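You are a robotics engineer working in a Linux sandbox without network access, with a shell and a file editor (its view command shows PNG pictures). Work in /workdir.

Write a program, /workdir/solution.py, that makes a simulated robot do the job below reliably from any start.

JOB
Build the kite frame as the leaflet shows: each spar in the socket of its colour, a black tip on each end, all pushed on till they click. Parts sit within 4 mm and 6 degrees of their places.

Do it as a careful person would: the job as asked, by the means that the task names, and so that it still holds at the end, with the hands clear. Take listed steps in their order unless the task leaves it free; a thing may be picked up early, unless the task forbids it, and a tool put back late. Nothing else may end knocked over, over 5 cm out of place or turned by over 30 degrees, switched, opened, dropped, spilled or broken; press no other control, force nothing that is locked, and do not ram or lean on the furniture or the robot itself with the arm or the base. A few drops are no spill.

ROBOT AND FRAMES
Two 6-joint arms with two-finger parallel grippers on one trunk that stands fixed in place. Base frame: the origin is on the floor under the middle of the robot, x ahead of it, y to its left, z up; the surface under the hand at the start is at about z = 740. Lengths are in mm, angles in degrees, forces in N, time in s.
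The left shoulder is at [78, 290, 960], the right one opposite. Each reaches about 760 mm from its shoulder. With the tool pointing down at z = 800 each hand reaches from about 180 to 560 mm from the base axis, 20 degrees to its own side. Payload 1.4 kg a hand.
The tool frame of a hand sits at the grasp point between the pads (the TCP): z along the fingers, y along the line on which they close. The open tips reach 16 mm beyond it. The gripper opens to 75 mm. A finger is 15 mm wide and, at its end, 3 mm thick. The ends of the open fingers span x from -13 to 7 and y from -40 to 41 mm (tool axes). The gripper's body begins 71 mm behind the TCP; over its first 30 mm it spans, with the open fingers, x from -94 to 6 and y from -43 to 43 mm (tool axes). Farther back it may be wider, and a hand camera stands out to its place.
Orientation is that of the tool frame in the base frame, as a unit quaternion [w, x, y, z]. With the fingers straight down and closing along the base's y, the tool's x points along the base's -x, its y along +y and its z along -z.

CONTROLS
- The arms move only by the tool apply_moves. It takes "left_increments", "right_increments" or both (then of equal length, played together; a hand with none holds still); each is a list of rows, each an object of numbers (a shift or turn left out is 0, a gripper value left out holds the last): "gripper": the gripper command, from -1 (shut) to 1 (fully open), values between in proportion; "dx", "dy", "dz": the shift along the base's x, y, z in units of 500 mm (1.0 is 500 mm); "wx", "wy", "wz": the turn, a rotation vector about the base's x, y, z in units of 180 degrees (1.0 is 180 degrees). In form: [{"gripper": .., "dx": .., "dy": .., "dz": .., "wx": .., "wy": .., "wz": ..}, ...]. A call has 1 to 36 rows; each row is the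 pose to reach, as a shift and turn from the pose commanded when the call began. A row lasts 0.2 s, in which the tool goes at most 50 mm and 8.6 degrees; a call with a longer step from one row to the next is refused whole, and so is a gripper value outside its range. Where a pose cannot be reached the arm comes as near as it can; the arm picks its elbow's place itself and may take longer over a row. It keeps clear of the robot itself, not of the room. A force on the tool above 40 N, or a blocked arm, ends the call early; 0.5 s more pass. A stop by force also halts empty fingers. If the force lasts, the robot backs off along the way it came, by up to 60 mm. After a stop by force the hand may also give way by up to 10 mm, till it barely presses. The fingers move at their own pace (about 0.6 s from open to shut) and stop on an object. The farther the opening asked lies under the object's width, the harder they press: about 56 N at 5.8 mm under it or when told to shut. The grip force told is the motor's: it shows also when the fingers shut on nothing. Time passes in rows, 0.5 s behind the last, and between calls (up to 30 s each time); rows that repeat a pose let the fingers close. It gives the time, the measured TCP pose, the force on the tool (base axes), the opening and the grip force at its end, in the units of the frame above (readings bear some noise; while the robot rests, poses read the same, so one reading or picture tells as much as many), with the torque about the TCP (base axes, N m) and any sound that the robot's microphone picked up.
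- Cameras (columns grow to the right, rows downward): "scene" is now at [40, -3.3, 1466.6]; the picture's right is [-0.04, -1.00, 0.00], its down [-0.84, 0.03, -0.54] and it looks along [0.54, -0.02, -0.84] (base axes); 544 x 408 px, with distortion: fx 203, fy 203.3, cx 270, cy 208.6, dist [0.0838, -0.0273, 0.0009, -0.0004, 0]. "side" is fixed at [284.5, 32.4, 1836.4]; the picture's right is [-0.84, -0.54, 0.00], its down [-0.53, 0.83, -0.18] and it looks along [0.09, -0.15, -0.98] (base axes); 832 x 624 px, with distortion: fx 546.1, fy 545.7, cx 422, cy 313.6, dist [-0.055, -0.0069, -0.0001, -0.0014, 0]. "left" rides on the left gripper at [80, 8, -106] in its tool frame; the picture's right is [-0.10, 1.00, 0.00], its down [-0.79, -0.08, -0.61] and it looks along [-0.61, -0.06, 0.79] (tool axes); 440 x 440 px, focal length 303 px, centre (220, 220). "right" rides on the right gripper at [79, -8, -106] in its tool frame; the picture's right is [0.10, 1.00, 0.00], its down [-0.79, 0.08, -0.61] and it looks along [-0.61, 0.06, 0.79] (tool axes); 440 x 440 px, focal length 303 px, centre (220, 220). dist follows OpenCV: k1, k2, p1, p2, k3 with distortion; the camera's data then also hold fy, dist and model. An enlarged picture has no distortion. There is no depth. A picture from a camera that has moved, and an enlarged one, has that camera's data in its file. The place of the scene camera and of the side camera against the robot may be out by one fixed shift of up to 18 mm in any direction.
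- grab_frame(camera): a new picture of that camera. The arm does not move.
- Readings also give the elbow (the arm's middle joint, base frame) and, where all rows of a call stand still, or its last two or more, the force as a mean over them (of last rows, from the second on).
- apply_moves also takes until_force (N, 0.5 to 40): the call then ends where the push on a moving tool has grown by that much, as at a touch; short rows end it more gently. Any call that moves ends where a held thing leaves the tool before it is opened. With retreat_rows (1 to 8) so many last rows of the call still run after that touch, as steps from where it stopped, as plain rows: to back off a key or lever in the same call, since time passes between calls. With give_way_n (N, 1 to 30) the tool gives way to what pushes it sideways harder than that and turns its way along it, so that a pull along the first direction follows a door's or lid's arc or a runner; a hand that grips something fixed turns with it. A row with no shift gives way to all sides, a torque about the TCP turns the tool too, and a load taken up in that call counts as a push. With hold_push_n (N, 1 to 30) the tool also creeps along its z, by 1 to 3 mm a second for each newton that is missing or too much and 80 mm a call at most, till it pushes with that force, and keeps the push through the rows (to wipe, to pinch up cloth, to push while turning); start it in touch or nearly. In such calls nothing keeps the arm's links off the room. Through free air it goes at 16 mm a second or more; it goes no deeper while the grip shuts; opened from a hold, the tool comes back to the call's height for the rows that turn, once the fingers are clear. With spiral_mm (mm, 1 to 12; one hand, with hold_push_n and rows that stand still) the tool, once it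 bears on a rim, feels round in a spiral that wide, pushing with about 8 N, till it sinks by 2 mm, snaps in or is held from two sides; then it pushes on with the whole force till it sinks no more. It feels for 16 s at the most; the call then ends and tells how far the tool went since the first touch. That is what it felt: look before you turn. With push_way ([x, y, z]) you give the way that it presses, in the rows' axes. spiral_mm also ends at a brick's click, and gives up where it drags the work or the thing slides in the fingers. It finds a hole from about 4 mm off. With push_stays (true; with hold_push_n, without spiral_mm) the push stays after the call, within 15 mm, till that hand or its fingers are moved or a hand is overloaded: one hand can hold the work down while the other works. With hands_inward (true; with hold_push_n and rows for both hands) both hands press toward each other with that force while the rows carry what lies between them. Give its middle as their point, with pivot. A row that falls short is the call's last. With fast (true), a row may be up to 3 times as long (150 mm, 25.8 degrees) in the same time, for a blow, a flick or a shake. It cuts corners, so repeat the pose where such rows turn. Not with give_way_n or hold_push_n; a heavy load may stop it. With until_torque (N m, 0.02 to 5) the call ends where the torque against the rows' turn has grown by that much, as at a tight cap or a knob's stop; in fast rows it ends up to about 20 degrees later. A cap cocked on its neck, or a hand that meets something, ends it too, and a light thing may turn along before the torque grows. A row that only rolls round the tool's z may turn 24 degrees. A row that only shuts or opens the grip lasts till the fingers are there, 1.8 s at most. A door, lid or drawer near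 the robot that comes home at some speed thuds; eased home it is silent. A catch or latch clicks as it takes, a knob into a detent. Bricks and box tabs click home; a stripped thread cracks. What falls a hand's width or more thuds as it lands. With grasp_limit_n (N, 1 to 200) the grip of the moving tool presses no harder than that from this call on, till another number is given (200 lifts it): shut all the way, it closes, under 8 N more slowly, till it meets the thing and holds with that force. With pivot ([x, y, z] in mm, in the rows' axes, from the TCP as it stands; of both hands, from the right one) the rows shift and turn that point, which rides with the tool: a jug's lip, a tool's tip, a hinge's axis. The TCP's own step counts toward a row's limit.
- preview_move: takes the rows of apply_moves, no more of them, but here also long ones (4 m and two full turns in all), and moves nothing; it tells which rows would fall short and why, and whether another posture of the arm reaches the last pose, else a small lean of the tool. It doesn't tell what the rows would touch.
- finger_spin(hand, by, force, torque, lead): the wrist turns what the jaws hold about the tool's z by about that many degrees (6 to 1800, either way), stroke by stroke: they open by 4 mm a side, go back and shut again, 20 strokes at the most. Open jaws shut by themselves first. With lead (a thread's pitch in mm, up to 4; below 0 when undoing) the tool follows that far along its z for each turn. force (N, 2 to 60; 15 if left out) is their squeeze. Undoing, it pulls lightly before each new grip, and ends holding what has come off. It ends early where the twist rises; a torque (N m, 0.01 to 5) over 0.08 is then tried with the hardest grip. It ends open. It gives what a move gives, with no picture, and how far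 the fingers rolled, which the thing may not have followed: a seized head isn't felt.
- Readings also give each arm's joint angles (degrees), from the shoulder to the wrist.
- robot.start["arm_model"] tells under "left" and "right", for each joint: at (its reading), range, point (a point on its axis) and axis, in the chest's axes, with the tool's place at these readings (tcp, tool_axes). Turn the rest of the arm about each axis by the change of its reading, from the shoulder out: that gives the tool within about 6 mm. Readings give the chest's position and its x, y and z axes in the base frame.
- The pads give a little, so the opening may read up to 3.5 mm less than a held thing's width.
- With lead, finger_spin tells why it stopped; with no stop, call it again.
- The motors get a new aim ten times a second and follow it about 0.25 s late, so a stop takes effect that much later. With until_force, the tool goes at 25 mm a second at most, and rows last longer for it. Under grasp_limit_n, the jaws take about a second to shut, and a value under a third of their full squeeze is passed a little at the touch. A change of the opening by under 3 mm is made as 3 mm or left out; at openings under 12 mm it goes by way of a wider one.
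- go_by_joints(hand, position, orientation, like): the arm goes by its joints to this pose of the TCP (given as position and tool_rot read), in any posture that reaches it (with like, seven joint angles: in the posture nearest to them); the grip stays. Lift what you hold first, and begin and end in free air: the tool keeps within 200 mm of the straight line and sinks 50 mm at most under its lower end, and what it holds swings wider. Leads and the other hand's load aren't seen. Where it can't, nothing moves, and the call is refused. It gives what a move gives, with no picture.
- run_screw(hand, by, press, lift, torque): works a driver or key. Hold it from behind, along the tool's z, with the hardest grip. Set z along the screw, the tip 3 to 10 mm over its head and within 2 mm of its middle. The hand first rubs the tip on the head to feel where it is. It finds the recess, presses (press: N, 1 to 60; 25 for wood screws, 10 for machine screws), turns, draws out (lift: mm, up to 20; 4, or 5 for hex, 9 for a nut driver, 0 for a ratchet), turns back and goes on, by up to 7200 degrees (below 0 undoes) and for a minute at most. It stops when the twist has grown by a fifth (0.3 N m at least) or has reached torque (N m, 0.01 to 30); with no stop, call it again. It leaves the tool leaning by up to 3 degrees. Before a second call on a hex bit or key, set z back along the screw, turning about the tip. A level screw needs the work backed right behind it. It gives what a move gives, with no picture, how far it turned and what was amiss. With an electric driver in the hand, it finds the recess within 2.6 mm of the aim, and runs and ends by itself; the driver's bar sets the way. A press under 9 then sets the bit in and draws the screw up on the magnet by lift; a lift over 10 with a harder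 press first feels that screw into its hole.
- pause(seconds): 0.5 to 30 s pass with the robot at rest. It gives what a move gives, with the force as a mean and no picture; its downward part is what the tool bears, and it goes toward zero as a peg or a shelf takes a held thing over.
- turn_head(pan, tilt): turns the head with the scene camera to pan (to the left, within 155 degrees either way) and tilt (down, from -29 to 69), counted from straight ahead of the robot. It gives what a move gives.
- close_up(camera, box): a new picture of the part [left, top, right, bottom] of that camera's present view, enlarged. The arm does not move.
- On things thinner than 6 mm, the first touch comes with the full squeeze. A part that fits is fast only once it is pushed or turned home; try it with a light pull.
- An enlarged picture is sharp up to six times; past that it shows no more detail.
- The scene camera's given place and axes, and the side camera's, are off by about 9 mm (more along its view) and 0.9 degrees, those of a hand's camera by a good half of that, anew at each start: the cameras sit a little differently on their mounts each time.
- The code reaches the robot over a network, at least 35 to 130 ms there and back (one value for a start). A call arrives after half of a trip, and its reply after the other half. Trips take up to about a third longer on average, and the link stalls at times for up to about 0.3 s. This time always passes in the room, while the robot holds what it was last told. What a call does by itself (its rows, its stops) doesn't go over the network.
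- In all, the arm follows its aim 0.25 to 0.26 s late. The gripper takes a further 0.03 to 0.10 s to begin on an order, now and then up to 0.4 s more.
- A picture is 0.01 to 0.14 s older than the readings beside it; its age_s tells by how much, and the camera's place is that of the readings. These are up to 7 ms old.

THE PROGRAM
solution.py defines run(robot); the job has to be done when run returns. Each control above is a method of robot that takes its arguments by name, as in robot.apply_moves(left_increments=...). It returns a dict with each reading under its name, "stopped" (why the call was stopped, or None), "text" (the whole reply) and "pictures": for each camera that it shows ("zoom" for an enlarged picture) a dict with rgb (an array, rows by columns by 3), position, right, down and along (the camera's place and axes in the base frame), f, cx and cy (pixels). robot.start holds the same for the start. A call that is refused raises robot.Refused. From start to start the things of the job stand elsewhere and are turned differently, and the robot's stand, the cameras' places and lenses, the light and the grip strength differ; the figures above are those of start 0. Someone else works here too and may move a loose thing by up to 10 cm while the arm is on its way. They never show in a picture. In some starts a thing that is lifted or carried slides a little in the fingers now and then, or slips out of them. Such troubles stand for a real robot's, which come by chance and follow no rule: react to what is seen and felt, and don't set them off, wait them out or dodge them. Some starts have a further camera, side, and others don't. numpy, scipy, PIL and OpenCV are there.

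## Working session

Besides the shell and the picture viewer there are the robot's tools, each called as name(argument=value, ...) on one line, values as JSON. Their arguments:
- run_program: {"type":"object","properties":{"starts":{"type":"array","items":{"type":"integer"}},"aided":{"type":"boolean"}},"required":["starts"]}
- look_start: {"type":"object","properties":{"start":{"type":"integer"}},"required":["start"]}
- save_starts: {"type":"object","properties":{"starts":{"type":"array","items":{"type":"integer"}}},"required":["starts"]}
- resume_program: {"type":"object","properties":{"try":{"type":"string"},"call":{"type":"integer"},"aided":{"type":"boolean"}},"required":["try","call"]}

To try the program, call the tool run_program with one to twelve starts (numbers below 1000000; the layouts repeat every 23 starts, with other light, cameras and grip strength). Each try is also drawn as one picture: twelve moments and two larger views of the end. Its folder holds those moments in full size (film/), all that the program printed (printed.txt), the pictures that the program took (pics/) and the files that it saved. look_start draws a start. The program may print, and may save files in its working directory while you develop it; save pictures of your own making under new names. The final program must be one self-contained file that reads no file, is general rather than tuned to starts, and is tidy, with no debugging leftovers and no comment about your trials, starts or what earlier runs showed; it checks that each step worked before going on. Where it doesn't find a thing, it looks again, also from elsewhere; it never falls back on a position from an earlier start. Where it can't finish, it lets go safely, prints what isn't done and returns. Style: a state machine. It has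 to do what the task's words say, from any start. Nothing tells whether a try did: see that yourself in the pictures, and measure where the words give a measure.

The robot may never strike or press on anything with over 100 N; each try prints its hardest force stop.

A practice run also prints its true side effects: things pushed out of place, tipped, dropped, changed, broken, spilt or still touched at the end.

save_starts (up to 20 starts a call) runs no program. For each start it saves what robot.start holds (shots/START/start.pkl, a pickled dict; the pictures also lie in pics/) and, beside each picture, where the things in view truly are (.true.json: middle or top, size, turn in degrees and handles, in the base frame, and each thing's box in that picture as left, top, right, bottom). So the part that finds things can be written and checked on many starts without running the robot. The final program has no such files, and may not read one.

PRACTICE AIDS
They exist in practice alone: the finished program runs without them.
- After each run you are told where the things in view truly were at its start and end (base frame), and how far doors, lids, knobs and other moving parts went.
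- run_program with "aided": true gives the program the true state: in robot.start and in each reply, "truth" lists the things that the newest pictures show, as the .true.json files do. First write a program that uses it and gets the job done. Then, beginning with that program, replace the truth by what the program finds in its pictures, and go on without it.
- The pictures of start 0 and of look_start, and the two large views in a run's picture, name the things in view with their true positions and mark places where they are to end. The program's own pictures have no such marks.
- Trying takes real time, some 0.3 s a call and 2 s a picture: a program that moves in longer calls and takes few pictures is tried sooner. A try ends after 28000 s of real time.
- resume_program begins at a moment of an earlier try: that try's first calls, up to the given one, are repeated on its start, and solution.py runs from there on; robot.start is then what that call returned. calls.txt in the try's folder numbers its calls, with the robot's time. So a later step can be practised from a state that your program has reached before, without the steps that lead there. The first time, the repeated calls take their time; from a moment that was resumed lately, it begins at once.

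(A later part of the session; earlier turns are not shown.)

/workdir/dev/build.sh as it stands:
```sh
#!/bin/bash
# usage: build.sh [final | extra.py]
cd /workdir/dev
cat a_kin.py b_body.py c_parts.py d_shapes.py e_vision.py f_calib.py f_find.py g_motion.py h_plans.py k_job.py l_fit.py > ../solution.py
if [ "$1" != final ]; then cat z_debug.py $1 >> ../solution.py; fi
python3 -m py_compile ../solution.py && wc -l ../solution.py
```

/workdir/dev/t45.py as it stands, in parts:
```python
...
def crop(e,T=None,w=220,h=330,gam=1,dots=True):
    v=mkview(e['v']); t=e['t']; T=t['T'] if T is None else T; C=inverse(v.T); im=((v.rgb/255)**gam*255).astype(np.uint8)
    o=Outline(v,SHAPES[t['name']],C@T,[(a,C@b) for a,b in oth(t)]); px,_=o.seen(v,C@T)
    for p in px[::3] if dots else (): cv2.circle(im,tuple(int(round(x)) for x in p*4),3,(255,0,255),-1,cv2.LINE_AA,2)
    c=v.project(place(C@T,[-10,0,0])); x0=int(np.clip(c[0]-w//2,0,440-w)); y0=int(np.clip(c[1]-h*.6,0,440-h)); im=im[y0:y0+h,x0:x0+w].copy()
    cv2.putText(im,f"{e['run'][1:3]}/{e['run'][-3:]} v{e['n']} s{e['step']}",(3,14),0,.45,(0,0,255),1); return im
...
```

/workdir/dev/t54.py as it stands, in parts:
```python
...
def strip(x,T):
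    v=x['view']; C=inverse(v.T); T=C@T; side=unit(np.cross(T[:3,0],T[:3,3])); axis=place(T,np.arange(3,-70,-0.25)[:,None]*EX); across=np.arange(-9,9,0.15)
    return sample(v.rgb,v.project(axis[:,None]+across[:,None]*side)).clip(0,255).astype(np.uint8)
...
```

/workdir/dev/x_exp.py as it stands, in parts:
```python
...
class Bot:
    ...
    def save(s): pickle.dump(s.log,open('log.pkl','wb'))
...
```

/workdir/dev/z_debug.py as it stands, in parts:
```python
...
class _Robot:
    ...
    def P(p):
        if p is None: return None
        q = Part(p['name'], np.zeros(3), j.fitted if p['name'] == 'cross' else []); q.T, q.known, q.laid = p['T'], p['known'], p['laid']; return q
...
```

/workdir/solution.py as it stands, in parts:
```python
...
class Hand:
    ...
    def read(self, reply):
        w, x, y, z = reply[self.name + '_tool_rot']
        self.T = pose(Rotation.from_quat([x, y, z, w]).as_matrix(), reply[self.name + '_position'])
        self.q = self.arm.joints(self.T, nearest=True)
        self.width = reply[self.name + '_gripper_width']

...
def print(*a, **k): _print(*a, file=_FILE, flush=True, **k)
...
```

View /workdir/pics/m.png

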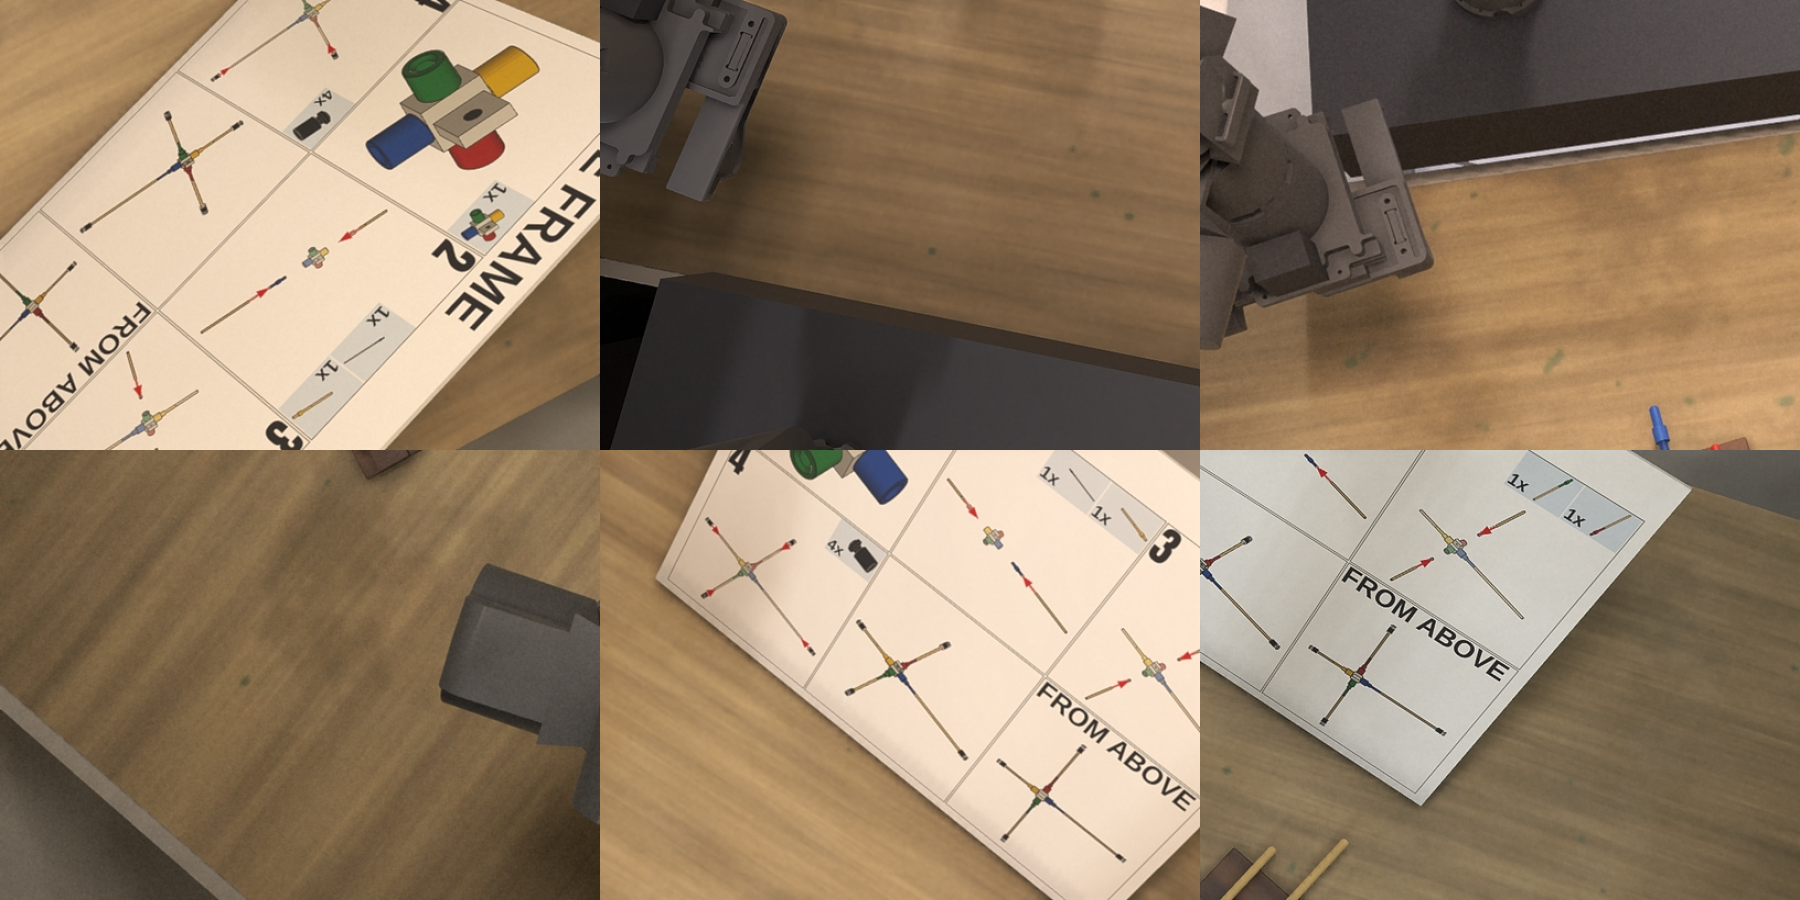

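```bash
cd /workdir/dev; export OMP_NUM_THREADS=1; ./build.sh final; cp ../solution.py bak/solution_047.py; cd ..; grep -n "print(\|open(\|pickle\|truth\|TODO\|debug\|trial\|start [0-9]" solution.py; awk 'length>130' solution.py | wc -l; python3 - <<'E'
import ast,re,collections
src=open('/workdir/solution.py').read(); t=ast.parse(src)
names=[n.name for n in ast.walk(t) if isinstance(n,(ast.FunctionDef,ast.ClassDef))]
for n in t.body:
    if isinstance(n,ast.Assign):
        names+=[x.id for tg in n.targets for x in ast.walk(tg) if isinstance(x,ast.Name)]
print([n for n in names if len(re.findall(r'\b'+n+r'\b',src))<2])
E
cat dev/e_vision.py
```

```text
1708 ../solution.py
1220:                print(f'{state.__name__}: {trouble}')
1693:                print(f'while letting go: {trouble}')
1700:                print(f'the {hand.name} hand is not parked: {trouble}')
1704:        print('Not done: ' + ', '.join(undone) if undone else 'The kite frame is built.')
0
[]

# ------------------------------------------------------------------ vision
TABLE_TINT = np.array([0.20, -0.37])
ECHO = 0.55  # a strong edge has echoes of up to this share of its strength beside it
WIDE = 35  # a search wider than so many mm tries more distances, and begins more coarsely
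PLAIN = {'wood': 0, 'black': 3}  # kinds that stand out by sharp edges rather than by colour, and how far these lie outside


def step(x):
    return 1 / (1 + np.exp(-np.clip(x, -30, 30)))


def sample(image, pixels):
    """Interpolated values of an image at a two-dimensional array of pixel positions."""
    return cv2.remap(image, np.asarray(pixels, np.float32), None, cv2.INTER_LINEAR, borderMode=cv2.BORDER_REPLICATE)


def vertex(before, here, after):
    """Where between three samples their peak lies, from -1 to 1."""
    return np.clip(0.5 * (after - before) / np.maximum(2 * here - before - after, 1e-6), -1, 1)


class View:
    """A picture without distortion, with its camera's pose and what kind of surface each pixel shows."""

    def __init__(self, picture, tint, offset=(0, 0, 0)):
        axes = np.column_stack([picture['right'], picture['down'], picture['along']])
        self.T = pose(Rotation.from_matrix(axes).as_matrix(), np.add(picture['position'], offset))
        self.rgb = np.asarray(picture['rgb'], np.float32)
        self.f, self.centre = float(picture['f']), np.array([picture['cx'], picture['cy']], float)
        self.size = np.array(self.rgb.shape[1::-1])
        self.tint, self.maps = tint, {}

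    def project(self, points):
        """Pixels of points given in the camera's own frame."""
        return self.centre + self.f * points[..., :2] / np.maximum(points[..., 2:], 1.0)

    def rays(self, pixels):
        return unit(np.concatenate([(pixels - self.centre) / self.f, np.ones_like(pixels[..., :1])], -1))

    def inside(self, pixels, border=0):
        return ((pixels >= border) & (pixels <= self.size - 1 - border)).all(-1)

    def balanced(self, blur):
        """The picture, blurred and freed of its camera's colour cast."""
        return cv2.GaussianBlur(self.rgb, (0, 0), blur) * np.exp(np.insert(TABLE_TINT - self.tint, 1, 0)).astype(np.float32)

    def kind(self, name):
        """How surely each pixel shows the named kind of surface, from 0 to 1."""
        if not self.maps:
            r, g, b = np.log(self.balanced(0.9) + 2).transpose(2, 0, 1)
            dim = np.log(self.balanced(1.4) + 2)
            warmth, redness = dim[..., 0] - dim[..., 2], dim[..., 0] - dim[..., 1]
            wood = step((r - b - 0.33) / 0.04) * step((g - b - 0.15) / 0.04) * step((0.95 - g + b) / 0.08)
            wood *= step((0.42 - np.abs(r - g)) / 0.03) * step((r - g - 0.03) / 0.03)
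            glare = step((cv2.GaussianBlur(self.rgb[..., 0], (0, 0), 0.9) - 240) / 3) * step((r - b - 0.1) / 0.03)
            shade = step((3.9 - dim[..., 1]) / 0.15)  # what lies in shadow is lit by the table, and looks warmer
            self.maps = {
                'red': step((r - g - 0.72) / 0.08),
                'green': step((g - r - 0.25) / 0.08) * step((g - b - 0.1) / 0.05),
                'blue': step((b - r - 0.25) / 0.08) * step((b - g - 0.1) / 0.05),
                'yellow': step((g - b - 0.9) / 0.08) * step((0.6 - r + g) / 0.05),
                'wood': np.maximum(wood, glare * step((0.42 - np.abs(r - g)) / 0.03)),
                'black': step((0.42 + 0.12 * shade - np.abs(warmth)) / 0.04)
                * step((0.22 + 0.05 * shade - np.abs(redness)) / 0.04) * step((4.85 - dim[..., 1]) / 0.1),
                'table': step((TABLE_TINT.sum() + 0.085 - 2 * redness + warmth) / 0.02) * step((warmth - 0.3) / 0.04),
                'brown': step((redness - 0.33) / 0.03) * step((4.6 - dim[..., 1]) / 0.1)}
        return self.maps[name]


def table_tint(picture):
    """The table top's red and blue against its green, as logarithms, in a picture that shows it."""
    view, tint = View(picture, TABLE_TINT), TABLE_TINT
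    table = np.dstack(np.meshgrid(range(200, 660, 5), range(-500, 500, 5), TABLE_Z))
    pixels = view.project(place(inverse(view.T), table))
    values = np.log(sample(view.rgb, pixels)[view.inside(pixels)] + 1)
    tints = (values[:, [0, 2]] - values[:, [1]])[values[:, 1] > 4]
    for window in ((0.3, 0.17), (0.15, 0.12)):
        wood = tints[(np.abs(tints - tint) < window).all(1)]
        tint = np.median(wood, axis=0) if len(wood) > 300 else tint
    return tint


class Outline:
    """The edges of a shape that a view should show, the shape standing at T in the camera's frame."""

    def __init__(self, view, shape, T, others):
        scale = view.f / max(T[2, 3], 30.0)
        points, tangents, kinds = shape.edges(inverse(T)[:3, 3], max(1.0, 5 / scale))
        self.points, self.tangents = points, tangents
        pixels, normals = self.seen(view, T)
        bodies = [(shape, T)] + list(others)
        clear = cast(bodies, view.rays(pixels))[1] > np.linalg.norm(place(T, points), axis=1) - 0.7
        gap = max(2.0, 0.3 * scale) * normals
        behind, ahead = (cast(bodies, view.rays(pixels + sign * gap))[0] for sign in (-1, 1))
        keep = clear & ((behind == kinds) | (ahead == kinds)) & (behind != 'finger') & (ahead != 'finger')
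        self.points, self.kinds = points[keep], kinds[keep]
        self.tangents = (tangents * np.where(behind == kinds, 1, -1)[:, None])[keep]
        self.outer = (behind != ahead)[keep]
        self.plain = self.outer | (self.kinds == 'black')  # the edges that a picture should show clearly

    def seen(self, view, T):
        """Pixels of the edge points and their normals, which point out of the shape."""
        points = place(T, self.points)
        pixels = view.project(points)
        along = unit(view.project(points + 0.1 * self.tangents @ T[:3, :3].T) - pixels)
        return pixels, along[:, ::-1] * [1, -1]


def find_edges(view, outline, T, reach):
    """The likeliest edge within `reach` pixels of each outline point: its pixel, normal and certainty."""
    pixels, normals = outline.seen(view, T)
    scale = view.f / max(T[2, 3], 30.0)
    pad = int(max(6, 3.5 * scale)) if 'black' in outline.kinds else 6  # the rim of a black part mirrors the table
    steps = np.arange(-int(reach) - 1 - pad, int(reach) + 2 + pad)
    lines = pixels[:, None] + steps[:, None] * normals[:, None]
    along = normals[:, None, ::-1] * [1, -1] * np.clip(0.7 * scale, 3, 6)
    colours = np.mean([sample(view.rgb, lines + k * along) for k in np.linspace(-1, 1, 7)], axis=0)
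    own = np.zeros(lines.shape[:2], np.float32)
    for kind in set(outline.kinds):
        own[outline.kinds == kind] = sample(view.kind(kind), lines[outline.kinds == kind])

    def at(values, offset):
        return values[:, pad + offset:values.shape[1] - pad + offset]

    slope = np.linalg.norm((at(colours, 1) - at(colours, -1)) - 0.2 * (at(colours, 4) - at(colours, -4)), axis=2)
    sharp = slope / (at(colours, 0).mean(2) + 40)
    grain = np.clip(3 * np.percentile(sharp, 35), 0.025, 0.07)
    inner, outer = np.max([at(own, -depth) for depth in range(3, pad + 1, 3)], axis=0), at(own, 3)
    fits = np.where(outline.outer[:, None], inner * (1 - outer), 0.6 * inner * outer)
    fits = np.where((outline.kinds == 'wood')[:, None], at(own, -3) * (1 - 0.3 * outer), fits)
    fits = np.where((outline.kinds == 'black')[:, None], inner * (1 - 0.25 * outer), fits)
    peak = (sharp >= np.roll(sharp, 1, 1)) & (sharp >= np.roll(sharp, -1, 1)) & view.inside(at(lines, 0), 4)
    peak &= (slope > ECHO * cv2.dilate(slope, np.ones((1, 9)))) | (outline.kinds == 'black')[:, None]
    peak[:, [0, -1]] = False
    certainty = peak * fits * sharp ** 3 / (sharp ** 3 + grain ** 3)
    steps = steps[pad:-pad]
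    best = (certainty * np.exp(-0.7 * (steps / reach) ** 2)).argmax(1).clip(1, len(steps) - 2)
    rows = np.arange(len(best))
    offset = steps[best] + vertex(*(sharp[rows, best + k] for k in (-1, 0, 1)))
    return pixels + offset[:, None] * normals, normals, certainty[rows, best]


def nudged(T, change):
    """A pose shifted and turned about its own origin by six numbers (mm, radians)."""
    return pose(rot(change[3:]) @ T[:3, :3], T[:3, 3] + change[:3])


def difference(A, B):
    return np.concatenate([A[:3, 3] - B[:3, 3], rotvec(A[:3, :3] @ B[:3, :3].T)])


def fit_edges(view, outline, T, prior, weight, reaches):
    """Draws a pose onto the picture's edges; gives it with its support."""
    for reach in reaches:
        targets, normals, certainty = find_edges(view, outline, T, reach)
        for _ in range(3):
            points = place(T, outline.points)
            pixels = view.project(points)
            miss = ((targets - pixels) * normals).sum(1)
            pull = np.column_stack([normals * view.f, -(normals * (pixels - view.centre)).sum(1)]) / points[:, 2:]
            J = np.hstack([pull, np.cross(points - T[:3, 3], pull)])
            spread = max(0.7, 0.25 * reach)
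            trust = certainty / (1 + (miss / spread) ** 2) / spread ** 2
            information = J.T @ (trust[:, None] * J)
            T = nudged(T, np.linalg.solve(information + weight, J.T @ (trust * miss) - weight @ difference(T, prior)))
    counted = outline.plain & view.inside(pixels, 5)
    support = (certainty * (np.abs(miss) < 1.6))[counted].sum() / max((0.55 + 0.45 * outline.outer)[counted].sum(), 25)
    return T, support


def edge_fields(view, kinds, blur, stride, margin):
    """Per kind of surface, two thinned-out maps that tell where its edges run and which way they face."""
    fields = {}
    for kind in kinds:
        if kind in PLAIN:
            light = np.log(cv2.GaussianBlur(view.rgb.mean(2), (0, 0), 1.0) + 40)
            light -= cv2.GaussianBlur(light, (0, 0), 2.5)
            slope = (cv2.Sobel(light, -1, 1, 0) + 1j * cv2.Sobel(light, -1, 0, 1)) / 8
            near = cv2.dilate(view.kind(kind), np.ones((int(PLAIN[kind] * blur) * 2 + 5,) * 2))
            field = slope ** 2 / (np.abs(slope) ** 2 + 0.005 ** 2) * near / 3
        else:
            field = (cv2.Sobel(view.kind(kind), -1, 1, 0) + 1j * cv2.Sobel(view.kind(kind), -1, 0, 1)) / -8
        pair = cv2.GaussianBlur(np.dstack([field.real, field.imag]).astype(np.float32), (0, 0), blur) * 2.5 * blur
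        pair = np.dstack([np.clip(pair, -1, 1), np.full(pair.shape[:2], -0.2, np.float32)])[::stride, ::stride]
        fields[kind] = np.pad(pair, ((margin, margin), (margin, margin), (0, 0)))
    return fields


def rough_poses(view, outline, prior, spread, tilt):
    """For each of some distances, the pose near the prior whose outline, slid over the picture, matches it best."""
    middle = place(prior, outline.points.mean(0))
    scale = view.f / middle[2]
    blur = float(np.clip(0.6 * scale, 2.0, 6.0))
    stride = int(blur)
    span = int(min(spread * scale, 260) / stride) + 1
    chosen = np.flatnonzero(outline.plain)
    chosen = chosen[::len(chosen) // 70 + 1]
    fields = edge_fields(view, set(outline.kinds[chosen]), blur, stride, 2 * span)
    offsets = np.arange(-span, span + 1) * stride
    penalty = 0.08 * (offsets[:, None] ** 2 + offsets ** 2) / (spread * scale) ** 2
    ray, found = unit(middle), collections.defaultdict(list)
    depths = 0.6 * min(spread, 25) * np.array((-1, 0, 1, -2, 2)[:5 if spread > WIDE else 3])
    for spin, depth in itertools.product(np.linspace(-tilt, tilt, 2 * int(tilt / 3.5) + 3), depths):
        R = turn(ray, spin)
        T = pose(R, middle + depth * ray - R @ middle) @ prior
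        pixels, normals = outline.seen(view, T)
        score = np.zeros((2 * span + 1, 2 * span + 1), np.float32)
        for i in chosen:
            field, (nx, ny) = fields[outline.kinds[i]], normals[i]
            u, v = np.round(pixels[i] / stride).astype(int) + span
            window = field[max(v, 0):v + 2 * span + 1, max(u, 0):u + 2 * span + 1]
            if min(u, v) >= 0 and window.shape[:2] == score.shape:
                facing = (nx * nx - ny * ny, 2 * nx * ny) if outline.kinds[i] in PLAIN else (nx, ny)
                score += window @ np.array([*facing, 1], np.float32)
        score = score / len(chosen) - penalty - 0.02 * (spin / tilt) ** 2
        v, u = np.unravel_index(score.argmax(), score.shape)
        towards = view.rays(view.project(middle) + [offsets[u], offsets[v]])
        found[depth].append((score[v, u], pose(None, (towards - ray) * np.linalg.norm(middle)) @ T))
    return [max(poses, key=lambda item: item[0])[1] for poses in found.values()], blur


Fit = collections.namedtuple('Fit', 'T support')
SURE, BEYOND_DOUBT = 0.45, 0.75  # the share of an outline that has to lie on edges for a thing to count as seen


def track(view, shape, expected, spread, tilt, others=()):
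    """Finds a shape within about `spread` mm and `tilt` degrees of where it is expected (base frame)."""
    to_camera = inverse(view.T)
    prior = to_camera @ expected
    others = [(other, to_camera @ T) for other, T in others]
    if prior[2, 3] < 30:
        return Fit(expected, 0.0)
    outline = Outline(view, shape, prior, others)
    if outline.outer.sum() < 8:
        return Fit(expected, 0.0)
    weight = np.diag(np.repeat([3 / spread, 3 / np.radians(tilt)], 3) ** 2)
    starts, blur = rough_poses(view, outline, prior, spread, tilt)
    fits = []
    for T in starts:
        for reaches in ((5 * blur, 4 * blur), (3 * blur, 2 * blur), (1.5 * blur, 4), (3, 2.5))[spread <= WIDE:]:
            outline = Outline(view, shape, T, others)
            if outline.outer.sum() < 8:
                break
            T, support = fit_edges(view, outline, T, prior, weight, reaches)
        else:
            fits.append(Fit(view.T @ T, support))
    return max(fits, key=lambda fit: fit.support, default=Fit(expected, 0.0))


def between_sides(view, seen, others):
    """Corrects the pose of a spar's end by the outermost edges that run along it, which shading cannot mimic."""
    to_camera = inverse(view.T)
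    T, others = to_camera @ seen, [(other, to_camera @ at) for other, at in others]
    axis, side = place(T, np.arange(-3, -70, -0.25)[:, None] * EX), unit(np.cross(T[:3, 0], T[:3, 3]))
    axis = axis[view.inside(view.project(axis), 20) & (cast(others, unit(axis))[1] > np.linalg.norm(axis, axis=1) + 8)]
    if len(axis) < 60:
        return seen
    pace = 0.5 * T[2, 3] / view.f
    across = np.arange(-7, 7, pace)
    light = cv2.blur(sample(view.rgb ** 2, view.project(axis[:, None] + across[:, None] * side)), (1, 9))
    slope = np.linalg.norm(np.median(np.gradient(light, axis=1), axis=0), axis=1)
    least = np.maximum(6 * np.sqrt(np.median(light, axis=(0, 2))), ECHO * cv2.dilate(slope, np.ones((13, 1)))[:, 0])
    before, here, after = slope[:-2], slope[1:-1], slope[2:]
    edges = (across[1:-1] + pace * vertex(before, here, after))[(here >= before) & (here > after) & (here > least[1:-1])]
    widening = np.ptp(edges) / (2 * SPAR_RADIUS) if len(edges) else 0
    if not 0.94 < widening < 1.6:
        return seen
    return view.T @ pose(T[:3, :3], (T[:3, 3] + side * (edges[0] + edges[-1]) / 2) / widening)
```

run_program(starts=[207,208,209,210,211,212,213,214,215,216,217,218])

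```text
start 207: the program ran to its end; ended at 877 s after 428 calls; force stops 0; side effects: none; picture: runs/047_start207/film.png
truly, at the start (base frame, mm): centre cross middle [531.0, 52.0, 757.0], turned 156.0 degrees; yellow spar middle [510.0, -218.0, 759.0], turned -123.0 degrees; spar tip middle [385.0, 340.0, 761.0], turned 12.0 degrees; blue spar middle [536.0, -194.0, 759.0], turned -123.0 degrees; spar tip middle [405.0, -394.0, 761.0], turned 22.0 degrees; red spar middle [555.0, -166.0, 759.0], turned -123.0 degrees; spar tip middle [428.0, 350.0, 761.0], turned 12.0 degrees; green spar middle [499.0, -251.0, 759.0], turned -123.0 degrees; spar tip middle [446.0, -377.0, 761.0], turned 22.0 degrees; tip board middle [425.0, -387.0, 748.0], turned -68.0 degrees; tip board middle [405.0, 344.0, 748.0], turned -77.0 degrees
truly, at the end (base frame, mm): centre cross middle [421.0, 83.0, 757.0], turned 43.0 degrees; yellow spar middle [366.0, 32.0, 748.0], turned -47.0 degrees; spar tip middle [323.0, -8.0, 748.0], turned 133.0 degrees; blue spar middle [520.0, 177.0, 748.0], turned 133.0 degrees; spar tip middle [542.0, -47.0, 748.0], turned -137.0 degrees; red spar middle [354.0, 154.0, 748.0], turned -137.0 degrees; spar tip middle [609.0, 260.0, 747.0], turned -47.0 degrees; green spar middle [487.0, 13.0, 748.0], turned -137.0 degrees; spar tip middle [299.0, 213.0, 748.0], turned 43.0 degrees; tip board middle [404.0, 347.0, 748.0], turned -76.0 degrees; tip board middle [425.0, -388.0, 748.0], turned -68.0 degrees; spar rest middle [517.0, -208.0, 750.0], turned -122.0 degrees
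The kite frame is built.

start 208: the program ran to its end; ended at 882 s after 430 calls; force stops 0; side effects: none; picture: runs/047_start208/film.png
truly, at the start (base frame, mm): centre cross middle [412.0, 388.0, 757.0], turned 82.0 degrees; yellow spar middle [426.0, -213.0, 759.0], turned -85.0 degrees; spar tip middle [550.0, 265.0, 761.0], turned -28.0 degrees; blue spar middle [433.0, -178.0, 759.0], turned -85.0 degrees; spar tip middle [387.0, -389.0, 761.0], turned 34.0 degrees; red spar middle [430.0, -144.0, 759.0], turned -85.0 degrees; spar tip middle [589.0, 244.0, 761.0], turned -28.0 degrees; green spar middle [438.0, -246.0, 759.0], turned -85.0 degrees; spar tip middle [424.0, -365.0, 761.0], turned 34.0 degrees; tip board middle [405.0, -378.0, 748.0], turned -56.0 degrees; tip board middle [568.0, 254.0, 748.0], turned -118.0 degrees; spar rest middle [425.0, -195.0, 750.0], turned -85.0 degrees
truly, at the end (base frame, mm): centre cross middle [405.0, 121.0, 757.0], turned -18.0 degrees; yellow spar middle [335.0, 145.0, 748.0], turned -108.0 degrees; spar tip middle [650.0, 40.0, 747.0], turned -108.0 degrees; blue spar middle [535.0, 78.0, 748.0], turned 72.0 degrees; spar tip middle [349.0, -48.0, 748.0], turned 162.0 degrees; red spar middle [436.0, 213.0, 748.0], turned 162.0 degrees; spar tip middle [279.0, 163.0, 748.0], turned 72.0 degrees; green spar middle [375.0, 30.0, 748.0], turned 161.0 degrees; spar tip middle [461.0, 291.0, 748.0], turned -18.0 degrees; tip board middle [405.0, -379.0, 748.0], turned -55.0 degrees; spar rest middle [426.0, -208.0, 750.0], turned -84.0 degrees; tip board middle [568.0, 254.0, 748.0], turned -118.0 degrees
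The kite frame is built.

start 209: the program ran to its end; ended at 1080 s after 545 calls; force stops 0; side effects: none; picture: runs/047_start209/film.png
truly, at the start (base frame, mm): centre cross middle [511.0, 92.0, 757.0], turned 126.0 degrees; yellow spar middle [521.0, -275.0, 759.0], turned -74.0 degrees; spar tip middle [583.0, 273.0, 761.0], turned 27.0 degrees; blue spar middle [520.0, -239.0, 759.0], turned -74.0 degrees; spar tip middle [470.0, -409.0, 761.0], turned -28.0 degrees; red spar middle [510.0, -207.0, 759.0], turned -74.0 degrees; spar tip middle [622.0, 293.0, 761.0], turned 27.0 degrees; green spar middle [539.0, -305.0, 759.0], turned -74.0 degrees; spar tip middle [509.0, -429.0, 761.0], turned -28.0 degrees; tip board middle [489.0, -419.0, 748.0], turned -118.0 degrees; spar rest middle [516.0, -258.0, 750.0], turned -74.0 degrees
truly, at the end (base frame, mm): centre cross middle [366.0, 79.0, 757.0], turned -48.0 degrees; yellow spar middle [316.0, 134.0, 748.0], turned -138.0 degrees; spar tip middle [538.0, -113.0, 747.0], turned -138.0 degrees; blue spar middle [457.0, -23.0, 748.0], turned 42.0 degrees; spar tip middle [233.0, -40.0, 748.0], turned 132.0 degrees; red spar middle [438.0, 144.0, 748.0], turned 132.0 degrees; spar tip middle [277.0, 178.0, 748.0], turned 42.0 degrees; green spar middle [294.0, 14.0, 748.0], turned 132.0 degrees; spar tip middle [498.0, 198.0, 748.0], turned -48.0 degrees; tip board middle [487.0, -421.0, 748.0], turned -119.0 degrees; spar rest middle [516.0, -260.0, 750.0], turned -74.0 degrees; tip board middle [601.0, 281.0, 748.0], turned -63.0 degrees
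pick: the tip does not lie as expected
press: the part has not clicked
press: the part has not clicked
The kite frame is built.

start 210: the program ran to its end; ended at 965 s after 468 calls; force stops 0; side effects: none; picture: runs/047_start210/film.png
truly, at the start (base frame, mm): centre cross middle [472.0, 199.0, 757.0], turned 151.0 degrees; yellow spar middle [629.0, -189.0, 759.0], turned -67.0 degrees; spar tip middle [682.0, 425.0, 761.0], turned -38.0 degrees; blue spar middle [624.0, -154.0, 759.0], turned -67.0 degrees; spar tip middle [435.0, -253.0, 761.0], turned -15.0 degrees; red spar middle [611.0, -122.0, 759.0], turned -67.0 degrees; spar tip middle [716.0, 398.0, 761.0], turned -38.0 degrees; green spar middle [651.0, -216.0, 759.0], turned -67.0 degrees; spar tip middle [478.0, -265.0, 761.0], turned -15.0 degrees; tip board middle [455.0, -260.0, 748.0], turned -105.0 degrees
truly, at the end (base frame, mm): centre cross middle [421.0, 236.0, 757.0], turned -41.0 degrees; yellow spar middle [365.0, 284.0, 748.0], turned -131.0 degrees; spar tip middle [617.0, 67.0, 747.0], turned -131.0 degrees; blue spar middle [525.0, 147.0, 748.0], turned 50.0 degrees; spar tip middle [305.0, 100.0, 748.0], turned 139.0 degrees; red spar middle [484.0, 309.0, 748.0], turned 139.0 degrees; spar tip middle [320.0, 322.0, 748.0], turned 49.0 degrees; green spar middle [358.0, 162.0, 748.0], turned 139.0 degrees; spar tip middle [537.0, 371.0, 748.0], turned -41.0 degrees; tip board middle [455.0, -260.0, 748.0], turned -104.0 degrees
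pick: the fingers stopped at 0.0 mm on the red
pick: the fingers stopped at 0.0 mm on the red
The kite frame is built.

start 211: the program ran to its end; ended at 894 s after 445 calls; force stops 0; side effects: none; picture: runs/047_start211/film.png
truly, at the start (base frame, mm): centre cross middle [560.0, 129.0, 757.0], turned -8.0 degrees; yellow spar middle [469.0, -46.0, 759.0], turned -77.0 degrees; spar tip middle [546.0, 377.0, 761.0], turned 26.0 degrees; blue spar middle [471.0, -11.0, 759.0], turned -77.0 degrees; spar tip middle [598.0, -257.0, 761.0], turned 28.0 degrees; red spar middle [463.0, 22.0, 759.0], turned -77.0 degrees; spar tip middle [585.0, 397.0, 761.0], turned 26.0 degrees; green spar middle [486.0, -77.0, 759.0], turned -77.0 degrees; spar tip middle [636.0, -236.0, 761.0], turned 28.0 degrees; spar rest middle [466.0, -29.0, 750.0], turned -77.0 degrees; tip board middle [617.0, -248.0, 748.0], turned -62.0 degrees; tip board middle [565.0, 386.0, 748.0], turned -63.0 degrees
truly, at the end (base frame, mm): centre cross middle [386.0, 339.0, 757.0], turned -33.0 degrees; yellow spar middle [324.0, 380.0, 748.0], turned 57.0 degrees; spar tip middle [602.0, 198.0, 747.0], turned -123.0 degrees; blue spar middle [500.0, 264.0, 748.0], turned 57.0 degrees; spar tip middle [289.0, 190.0, 748.0], turned 147.0 degrees; red spar middle [439.0, 420.0, 748.0], turned 147.0 degrees; spar tip middle [274.0, 412.0, 748.0], turned 57.0 degrees; green spar middle [333.0, 258.0, 748.0], turned -33.0 degrees; spar tip middle [483.0, 488.0, 748.0], turned -33.0 degrees; tip board middle [564.0, 382.0, 748.0], turned -63.0 degrees; tip board middle [618.0, -250.0, 748.0], turned -61.0 degrees
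The kite frame is built.

start 212: the program ran to its end; ended at 835 s after 419 calls; force stops 0; side effects: none; picture: runs/047_start212/film.png
truly, at the start (base frame, mm): centre cross middle [423.0, 20.0, 757.0], turned -149.0 degrees; yellow spar middle [475.0, -197.0, 759.0], turned -68.0 degrees; spar tip middle [439.0, 366.0, 761.0], turned -31.0 degrees; blue spar middle [471.0, -162.0, 759.0], turned -68.0 degrees; spar tip middle [447.0, -396.0, 761.0], turned 3.0 degrees; red spar middle [458.0, -131.0, 759.0], turned -68.0 degrees; spar tip middle [477.0, 343.0, 761.0], turned -31.0 degrees; green spar middle [497.0, -225.0, 759.0], turned -68.0 degrees; spar tip middle [491.0, -393.0, 761.0], turned 3.0 degrees; tip board middle [457.0, 354.0, 748.0], turned -121.0 degrees; tip board middle [468.0, -396.0, 748.0], turned -87.0 degrees; spar rest middle [469.0, -181.0, 750.0], turned -68.0 degrees
truly, at the end (base frame, mm): centre cross middle [443.0, 114.0, 757.0], turned 43.0 degrees; yellow spar middle [388.0, 63.0, 748.0], turned 133.0 degrees; spar tip middle [632.0, 290.0, 747.0], turned -47.0 degrees; blue spar middle [543.0, 207.0, 748.0], turned 133.0 degrees; spar tip middle [321.0, 244.0, 748.0], turned 43.0 degrees; red spar middle [377.0, 185.0, 748.0], turned -137.0 degrees; spar tip middle [345.0, 23.0, 748.0], turned 133.0 degrees; green spar middle [509.0, 43.0, 748.0], turned -137.0 degrees; spar tip middle [564.0, -16.0, 748.0], turned -137.0 degrees; tip board middle [457.0, 354.0, 748.0], turned -121.0 degrees; tip board middle [466.0, -395.0, 748.0], turned -86.0 degrees; spar rest middle [469.0, -183.0, 750.0], turned -68.0 degrees
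The kite frame is built.

start 213: the program ran to its end; ended at 1063 s after 527 calls; force stops 0; side effects: none; picture: runs/047_start213/film.png
truly, at the start (base frame, mm): centre cross middle [476.0, -104.0, 757.0], turned -157.0 degrees; yellow spar middle [455.0, -287.0, 759.0], turned -92.0 degrees; spar tip middle [620.0, 283.0, 761.0], turned -33.0 degrees; blue spar middle [465.0, -253.0, 759.0], turned -92.0 degrees; spar tip middle [524.0, -421.0, 761.0], turned -34.0 degrees; red spar middle [466.0, -219.0, 759.0], turned -92.0 degrees; spar tip middle [657.0, 260.0, 761.0], turned -33.0 degrees; green spar middle [463.0, -321.0, 759.0], turned -92.0 degrees; spar tip middle [560.0, -446.0, 761.0], turned -34.0 degrees; tip board middle [540.0, -434.0, 748.0], turned -124.0 degrees; spar rest middle [455.0, -269.0, 750.0], turned -92.0 degrees
truly, at the end (base frame, mm): centre cross middle [443.0, 154.0, 757.0], turned -15.0 degrees; yellow spar middle [371.0, 173.0, 748.0], turned 75.0 degrees; spar tip middle [314.0, 188.0, 748.0], turned 75.0 degrees; blue spar middle [575.0, 119.0, 748.0], turned 76.0 degrees; spar tip middle [397.0, -19.0, 748.0], turned -15.0 degrees; red spar middle [467.0, 247.0, 748.0], turned 165.0 degrees; spar tip middle [692.0, 88.0, 747.0], turned -105.0 degrees; green spar middle [418.0, 60.0, 748.0], turned 165.0 degrees; spar tip middle [488.0, 326.0, 748.0], turned -14.0 degrees; spar rest middle [455.0, -285.0, 750.0], turned -92.0 degrees; tip board middle [538.0, -434.0, 748.0], turned -124.0 degrees
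pick: the cross does not lie as expected
align: the part does not settle in line
The kite frame is built.

start 214: the program ran to its end; ended at 848 s after 425 calls; force stops 0; side effects: none; picture: runs/047_start214/film.png
truly, at the start (base frame, mm): centre cross middle [514.0, 402.0, 757.0], turned 2.0 degrees; yellow spar middle [611.0, -284.0, 759.0], turned -103.0 degrees; spar tip middle [450.0, 275.0, 761.0], turned -16.0 degrees; blue spar middle [627.0, -253.0, 759.0], turned -103.0 degrees; spar tip middle [472.0, -426.0, 761.0], turned 34.0 degrees; red spar middle [635.0, -220.0, 759.0], turned -103.0 degrees; spar tip middle [493.0, 263.0, 761.0], turned -16.0 degrees; green spar middle [612.0, -319.0, 759.0], turned -103.0 degrees; spar tip middle [508.0, -401.0, 761.0], turned 34.0 degrees; tip board middle [490.0, -415.0, 748.0], turned -55.0 degrees; tip board middle [470.0, 268.0, 748.0], turned -105.0 degrees; spar rest middle [615.0, -267.0, 750.0], turned -103.0 degrees
truly, at the end (base frame, mm): centre cross middle [385.0, 62.0, 757.0], turned 30.0 degrees; yellow spar middle [320.0, 26.0, 748.0], turned -61.0 degrees; spar tip middle [609.0, 190.0, 747.0], turned -60.0 degrees; blue spar middle [503.0, 130.0, 748.0], turned 120.0 degrees; spar tip middle [473.0, -92.0, 748.0], turned -150.0 degrees; red spar middle [337.0, 146.0, 748.0], turned -150.0 degrees; spar tip middle [269.0, -3.0, 748.0], turned 120.0 degrees; green spar middle [433.0, -22.0, 748.0], turned -151.0 degrees; spar tip middle [296.0, 217.0, 748.0], turned 30.0 degrees; tip board middle [491.0, -416.0, 748.0], turned -56.0 degrees; tip board middle [469.0, 268.0, 748.0], turned -105.0 degrees; spar rest middle [614.0, -268.0, 750.0],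 turned -102.0 degrees
The kite frame is built.

start 215: the program ran to its end; ended at 1025 s after 494 calls; force stops 0; side effects: none; picture: runs/047_start215/film.png
truly, at the start (base frame, mm): centre cross middle [464.0, 402.0, 757.0], turned -155.0 degrees; yellow spar middle [505.0, -33.0, 759.0], turned -59.0 degrees; spar tip middle [570.0, 460.0, 761.0], turned 0.0 degrees; blue spar middle [495.0, 1.0, 759.0], turned -59.0 degrees; spar tip middle [374.0, -262.0, 761.0], turned -2.0 degrees; red spar middle [478.0, 30.0, 759.0], turned -59.0 degrees; spar tip middle [614.0, 460.0, 761.0], turned 0.0 degrees; green spar middle [530.0, -57.0, 759.0], turned -59.0 degrees; spar tip middle [418.0, -264.0, 761.0], turned -2.0 degrees; tip board middle [395.0, -264.0, 748.0], turned -92.0 degrees
truly, at the end (base frame, mm): centre cross middle [366.0, 296.0, 757.0], turned -28.0 degrees; yellow spar middle [300.0, 332.0, 748.0], turned -119.0 degrees; spar tip middle [593.0, 173.0, 747.0], turned 61.0 degrees; blue spar middle [486.0, 231.0, 748.0], turned 62.0 degrees; spar tip middle [281.0, 140.0, 748.0], turned 152.0 degrees; red spar middle [412.0, 381.0, 748.0], turned 152.0 degrees; spar tip middle [249.0, 360.0, 748.0], turned 62.0 degrees; green spar middle [319.0, 211.0, 748.0], turned 151.0 degrees; spar tip middle [451.0, 453.0, 748.0], turned -29.0 degrees; tip board middle [394.0, -263.0, 748.0], turned -92.0 degrees; tip board middle [589.0, 456.0, 748.0], turned -89.0 degrees
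pick: the fingers stopped at 14.2 mm on the green
press: the part has not clicked
The kite frame is built.

start 216: the program ran to its end; ended at 853 s after 425 calls; force stops 0; side effects: none; picture: runs/047_start216/film.png
truly, at the start (base frame, mm): centre cross middle [519.0, 279.0, 757.0], turned 26.0 degrees; yellow spar middle [597.0, -261.0, 759.0], turned -91.0 degrees; spar tip middle [627.0, 279.0, 761.0], turned -4.0 degrees; blue spar middle [606.0, -228.0, 759.0], turned -91.0 degrees; spar tip middle [603.0, -387.0, 761.0], turned 32.0 degrees; red spar middle [607.0, -194.0, 759.0], turned -91.0 degrees; spar tip middle [671.0, 277.0, 761.0], turned -4.0 degrees; green spar middle [605.0, -296.0, 759.0], turned -91.0 degrees; spar tip middle [640.0, -363.0, 761.0], turned 32.0 degrees; tip board middle [621.0, -376.0, 748.0], turned -58.0 degrees; spar rest middle [597.0, -244.0, 750.0], turned -91.0 degrees
truly, at the end (base frame, mm): centre cross middle [466.0, 298.0, 757.0], turned -48.0 degrees; yellow spar middle [416.0, 353.0, 748.0], turned -138.0 degrees; spar tip middle [377.0, 397.0, 748.0], turned 42.0 degrees; blue spar middle [558.0, 197.0, 748.0], turned 43.0 degrees; spar tip middle [335.0, 178.0, 748.0], turned 132.0 degrees; red spar middle [538.0, 363.0, 748.0], turned 132.0 degrees; spar tip middle [640.0, 107.0, 747.0], turned -138.0 degrees; green spar middle [395.0, 233.0, 748.0], turned 132.0 degrees; spar tip middle [598.0, 418.0, 748.0], turned -48.0 degrees; tip board middle [620.0, -377.0, 748.0], turned -57.0 degrees; spar rest middle [597.0, -252.0, 750.0], turned -89.0 degrees
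release: a move was cut short: out of reach
The kite frame is built.

start 217: the program ran to its end; ended at 897 s after 444 calls; force stops 0; side effects: none; picture: runs/047_start217/film.png
truly, at the start (base frame, mm): centre cross middle [575.0, 227.0, 757.0], turned 154.0 degrees; yellow spar middle [565.0, -273.0, 759.0], turned -80.0 degrees; spar tip middle [446.0, 203.0, 761.0], turned 8.0 degrees; blue spar middle [569.0, -238.0, 759.0], turned -80.0 degrees; spar tip middle [482.0, -410.0, 761.0], turned 14.0 degrees; red spar middle [563.0, -204.0, 759.0], turned -80.0 degrees; spar tip middle [489.0, 209.0, 761.0], turned 8.0 degrees; green spar middle [580.0, -305.0, 759.0], turned -80.0 degrees; spar tip middle [525.0, -399.0, 761.0], turned 14.0 degrees; tip board middle [467.0, 205.0, 748.0], turned -82.0 degrees; tip board middle [503.0, -405.0, 748.0], turned -75.0 degrees; spar rest middle [562.0, -256.0, 750.0], turned -80.0 degrees
truly, at the end (base frame, mm): centre cross middle [386.0, 65.0, 757.0], turned 13.0 degrees; yellow spar middle [314.0, 48.0, 748.0], turned -77.0 degrees; spar tip middle [637.0, 125.0, 747.0], turned -77.0 degrees; blue spar middle [519.0, 97.0, 748.0], turned 104.0 degrees; spar tip middle [427.0, -108.0, 748.0], turned -166.0 degrees; red spar middle [363.0, 159.0, 748.0], turned -166.0 degrees; spar tip middle [256.0, 34.0, 748.0], turned 103.0 degrees; green spar middle [408.0, -29.0, 748.0], turned -167.0 degrees; spar tip middle [344.0, 239.0, 748.0], turned 13.0 degrees; tip board middle [502.0, -406.0, 748.0], turned -76.0 degrees; tip board middle [467.0, 203.0, 748.0], turned -83.0 degrees; spar rest middle [563.0, -262.0, 750.0], turned -79.0 degrees
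inspect: the tip is not where it was seen
inspect: the tip is not where it was seen
The kite frame is built.

start 218: the program ran to its end; ended at 816 s after 417 calls; force stops 0; side effects: none; picture: runs/047_start218/film.png
truly, at the start (base frame, mm): centre cross middle [502.0, 298.0, 757.0], turned 21.0 degrees; yellow spar middle [547.0, -195.0, 759.0], turned -94.0 degrees; spar tip middle [508.0, 403.0, 761.0], turned -20.0 degrees; blue spar middle [558.0, -162.0, 759.0], turned -94.0 degrees; spar tip middle [504.0, -389.0, 761.0], turned -32.0 degrees; red spar middle [560.0, -128.0, 759.0], turned -94.0 degrees; spar tip middle [550.0, 388.0, 761.0], turned -20.0 degrees; green spar middle [553.0, -230.0, 759.0], turned -94.0 degrees; spar tip middle [542.0, -413.0, 761.0], turned -32.0 degrees; tip board middle [522.0, -401.0, 748.0], turned -122.0 degrees; tip board middle [528.0, 395.0, 748.0], turned -110.0 degrees; spar rest middle [548.0, -178.0, 750.0], turned -94.0 degrees
truly, at the end (base frame, mm): centre cross middle [407.0, 139.0, 757.0], turned -122.0 degrees; yellow spar middle [447.0, 202.0, 748.0], turned 147.0 degrees; spar tip middle [478.0, 252.0, 748.0], turned -32.0 degrees; blue spar middle [333.0, 24.0, 748.0], turned -32.0 degrees; spar tip middle [256.0, 235.0, 748.0], turned 58.0 degrees; red spar middle [488.0, 88.0, 748.0], turned 58.0 degrees; spar tip middle [268.0, -78.0, 747.0], turned 148.0 degrees; green spar middle [325.0, 191.0, 748.0], turned 58.0 degrees; spar tip middle [557.0, 44.0, 748.0], turned -122.0 degrees; tip board middle [527.0, 396.0, 748.0], turned -110.0 degrees; tip board middle [522.0, -397.0, 748.0], turned -124.0 degrees; spar rest middle [547.0, -172.0, 750.0],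 turned -94.0 degrees
The kite frame is built.
```

```bash
cd /workdir/dev; cat > chk.py <<'E'
import numpy as np, sys
# start: cross x y yaw; then x y yaw of yellow, blue, red, green and the four tips
for line in sys.stdin.read().strip().split('\n'):
    v=np.array(line.split(),float); s=int(v[0]); c=v[1:3]; a=np.radians(v[3]); P=v[4:].reshape(8,3)
    want=[(180,74),(0,136.5),(90,96.5),(270,96.5)]; tips=[(180,133),(0,258),(90,178),(270,178)]
    at=lambda w:c+w[1]*np.array([np.cos(a+np.radians(w[0])),np.sin(a+np.radians(w[0]))])
    for p in P[4:]: want.append(min(tips,key=lambda w:np.linalg.norm(at(w)-p[:2])))
    assert len(set(want[4:]))==4
    d=[np.linalg.norm(at(w)-p[:2]) for w,p in zip(want,P)]; r=[np.linalg.norm(p[:2]-c)-w[1] for w,p in zip(want,P)]
    t=[abs((p[2]-v[3]-w[0]-90+90)%180-90) for w,p in zip(want,P)]
    print(s,'worst offset %.1f mm, along axis %.1f mm, angle %.0f deg'%(max(d),max(np.abs(r)),max(t)))
E
python3 chk.py <<'E'
207 421 83 43 366 32 -47 520 177 133 354 154 -137 487 13 -137 323 -8 133 542 -47 -137 609 260 -47 299 213 43
208 405 121 -18 335 145 -108 535 78 72 436 213 162 375 30 161 650 40 -108 349 -48 162 279 163 72 461 291 -18
209 366 79 -48 316 134 -138 457 -23 42 438 144 132 294 14 132 538 -113 -138 233 -40 132 277 178 42 498 198 -48
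210 421 236 -41 365 284 -131 525 147 50 484 309 139 358 162 139 617 67 -131 305 100 139 320 322 49 537 371 -41
211 386 339 -33 324 380 57 500 264 57 439 420 147 333 258 -33 602 198 -123 289 190 147 274 412 57 483 488 -33
212 443 114 43 388 63 133 543 207 133 377 185 -137 509 43 -137 632 290 -47 321 244 43 345 23 133 564 -16 -137
213 443 154 -15 371 173 75 575 119 76 467 247 165 418 60 165 314 188 75 397 -19 -15 692 88 -105 488 326 -14
214 385 62 30 320 26 -61 503 130 120 337 146 -150 433 -22 -151 609 190 -60 473 -92 -150 269 -3 120 296 217 30
215 366 296 -28 300 332 -119 486 231 62 412 381 152 319 211 151 593 173 61 281 140 152 249 360 62 451 453 -29
216 466 298 -48 416 353 -138 558 197 43 538 363 132 395 233 132 377 397 42 335 178 132 640 107 -138 598 418 -48
217 386 65 13 314 48 -77 519 97 104 363 159 -166 408 -29 -167 637 125 -77 427 -108 -166 256 34 103 344 239 13
218 407 139 -122 447 202 147 333 24 -32 488 88 58 325 191 58 478 252 -32 256 235 58 268 -78 148 557 44 -122
E
python3 - <<'E'
from PIL import Image
M=Image.new('RGB',(1600,1200))
for k,s in enumerate(range(207,219)):
    im=Image.open(f'/workdir/runs/047_start{s}/film.png').convert('RGB').crop((53,600,587,1000)).resize((400,300)); M.paste(im,(k%4*400,k//4*300))
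M.crop((0,0,1600,900)).save('/workdir/pics/m.png')
E
```

```text
207 worst offset 1.3 mm, along axis 1.1 mm, angle 0 deg
208 worst offset 1.3 mm, along axis 1.0 mm, angle 1 deg
209 worst offset 0.7 mm, along axis 0.5 mm, angle 0 deg
210 worst offset 1.8 mm, along axis 0.8 mm, angle 1 deg
211 worst offset 0.8 mm, along axis 0.7 mm, angle 0 deg
212 worst offset 1.0 mm, along axis 1.0 mm, angle 0 deg
213 worst offset 1.1 mm, along axis 1.0 mm, angle 1 deg
214 worst offset 1.7 mm, along axis 0.7 mm, angle 1 deg
215 worst offset 2.0 mm, along axis 1.2 mm, angle 1 deg
216 worst offset 1.6 mm, along axis 0.5 mm, angle 1 deg
217 worst offset 2.0 mm, along axis 1.0 mm, angle 1 deg
218 worst offset 2.9 mm, along axis 0.9 mm, angle 1 deg
```

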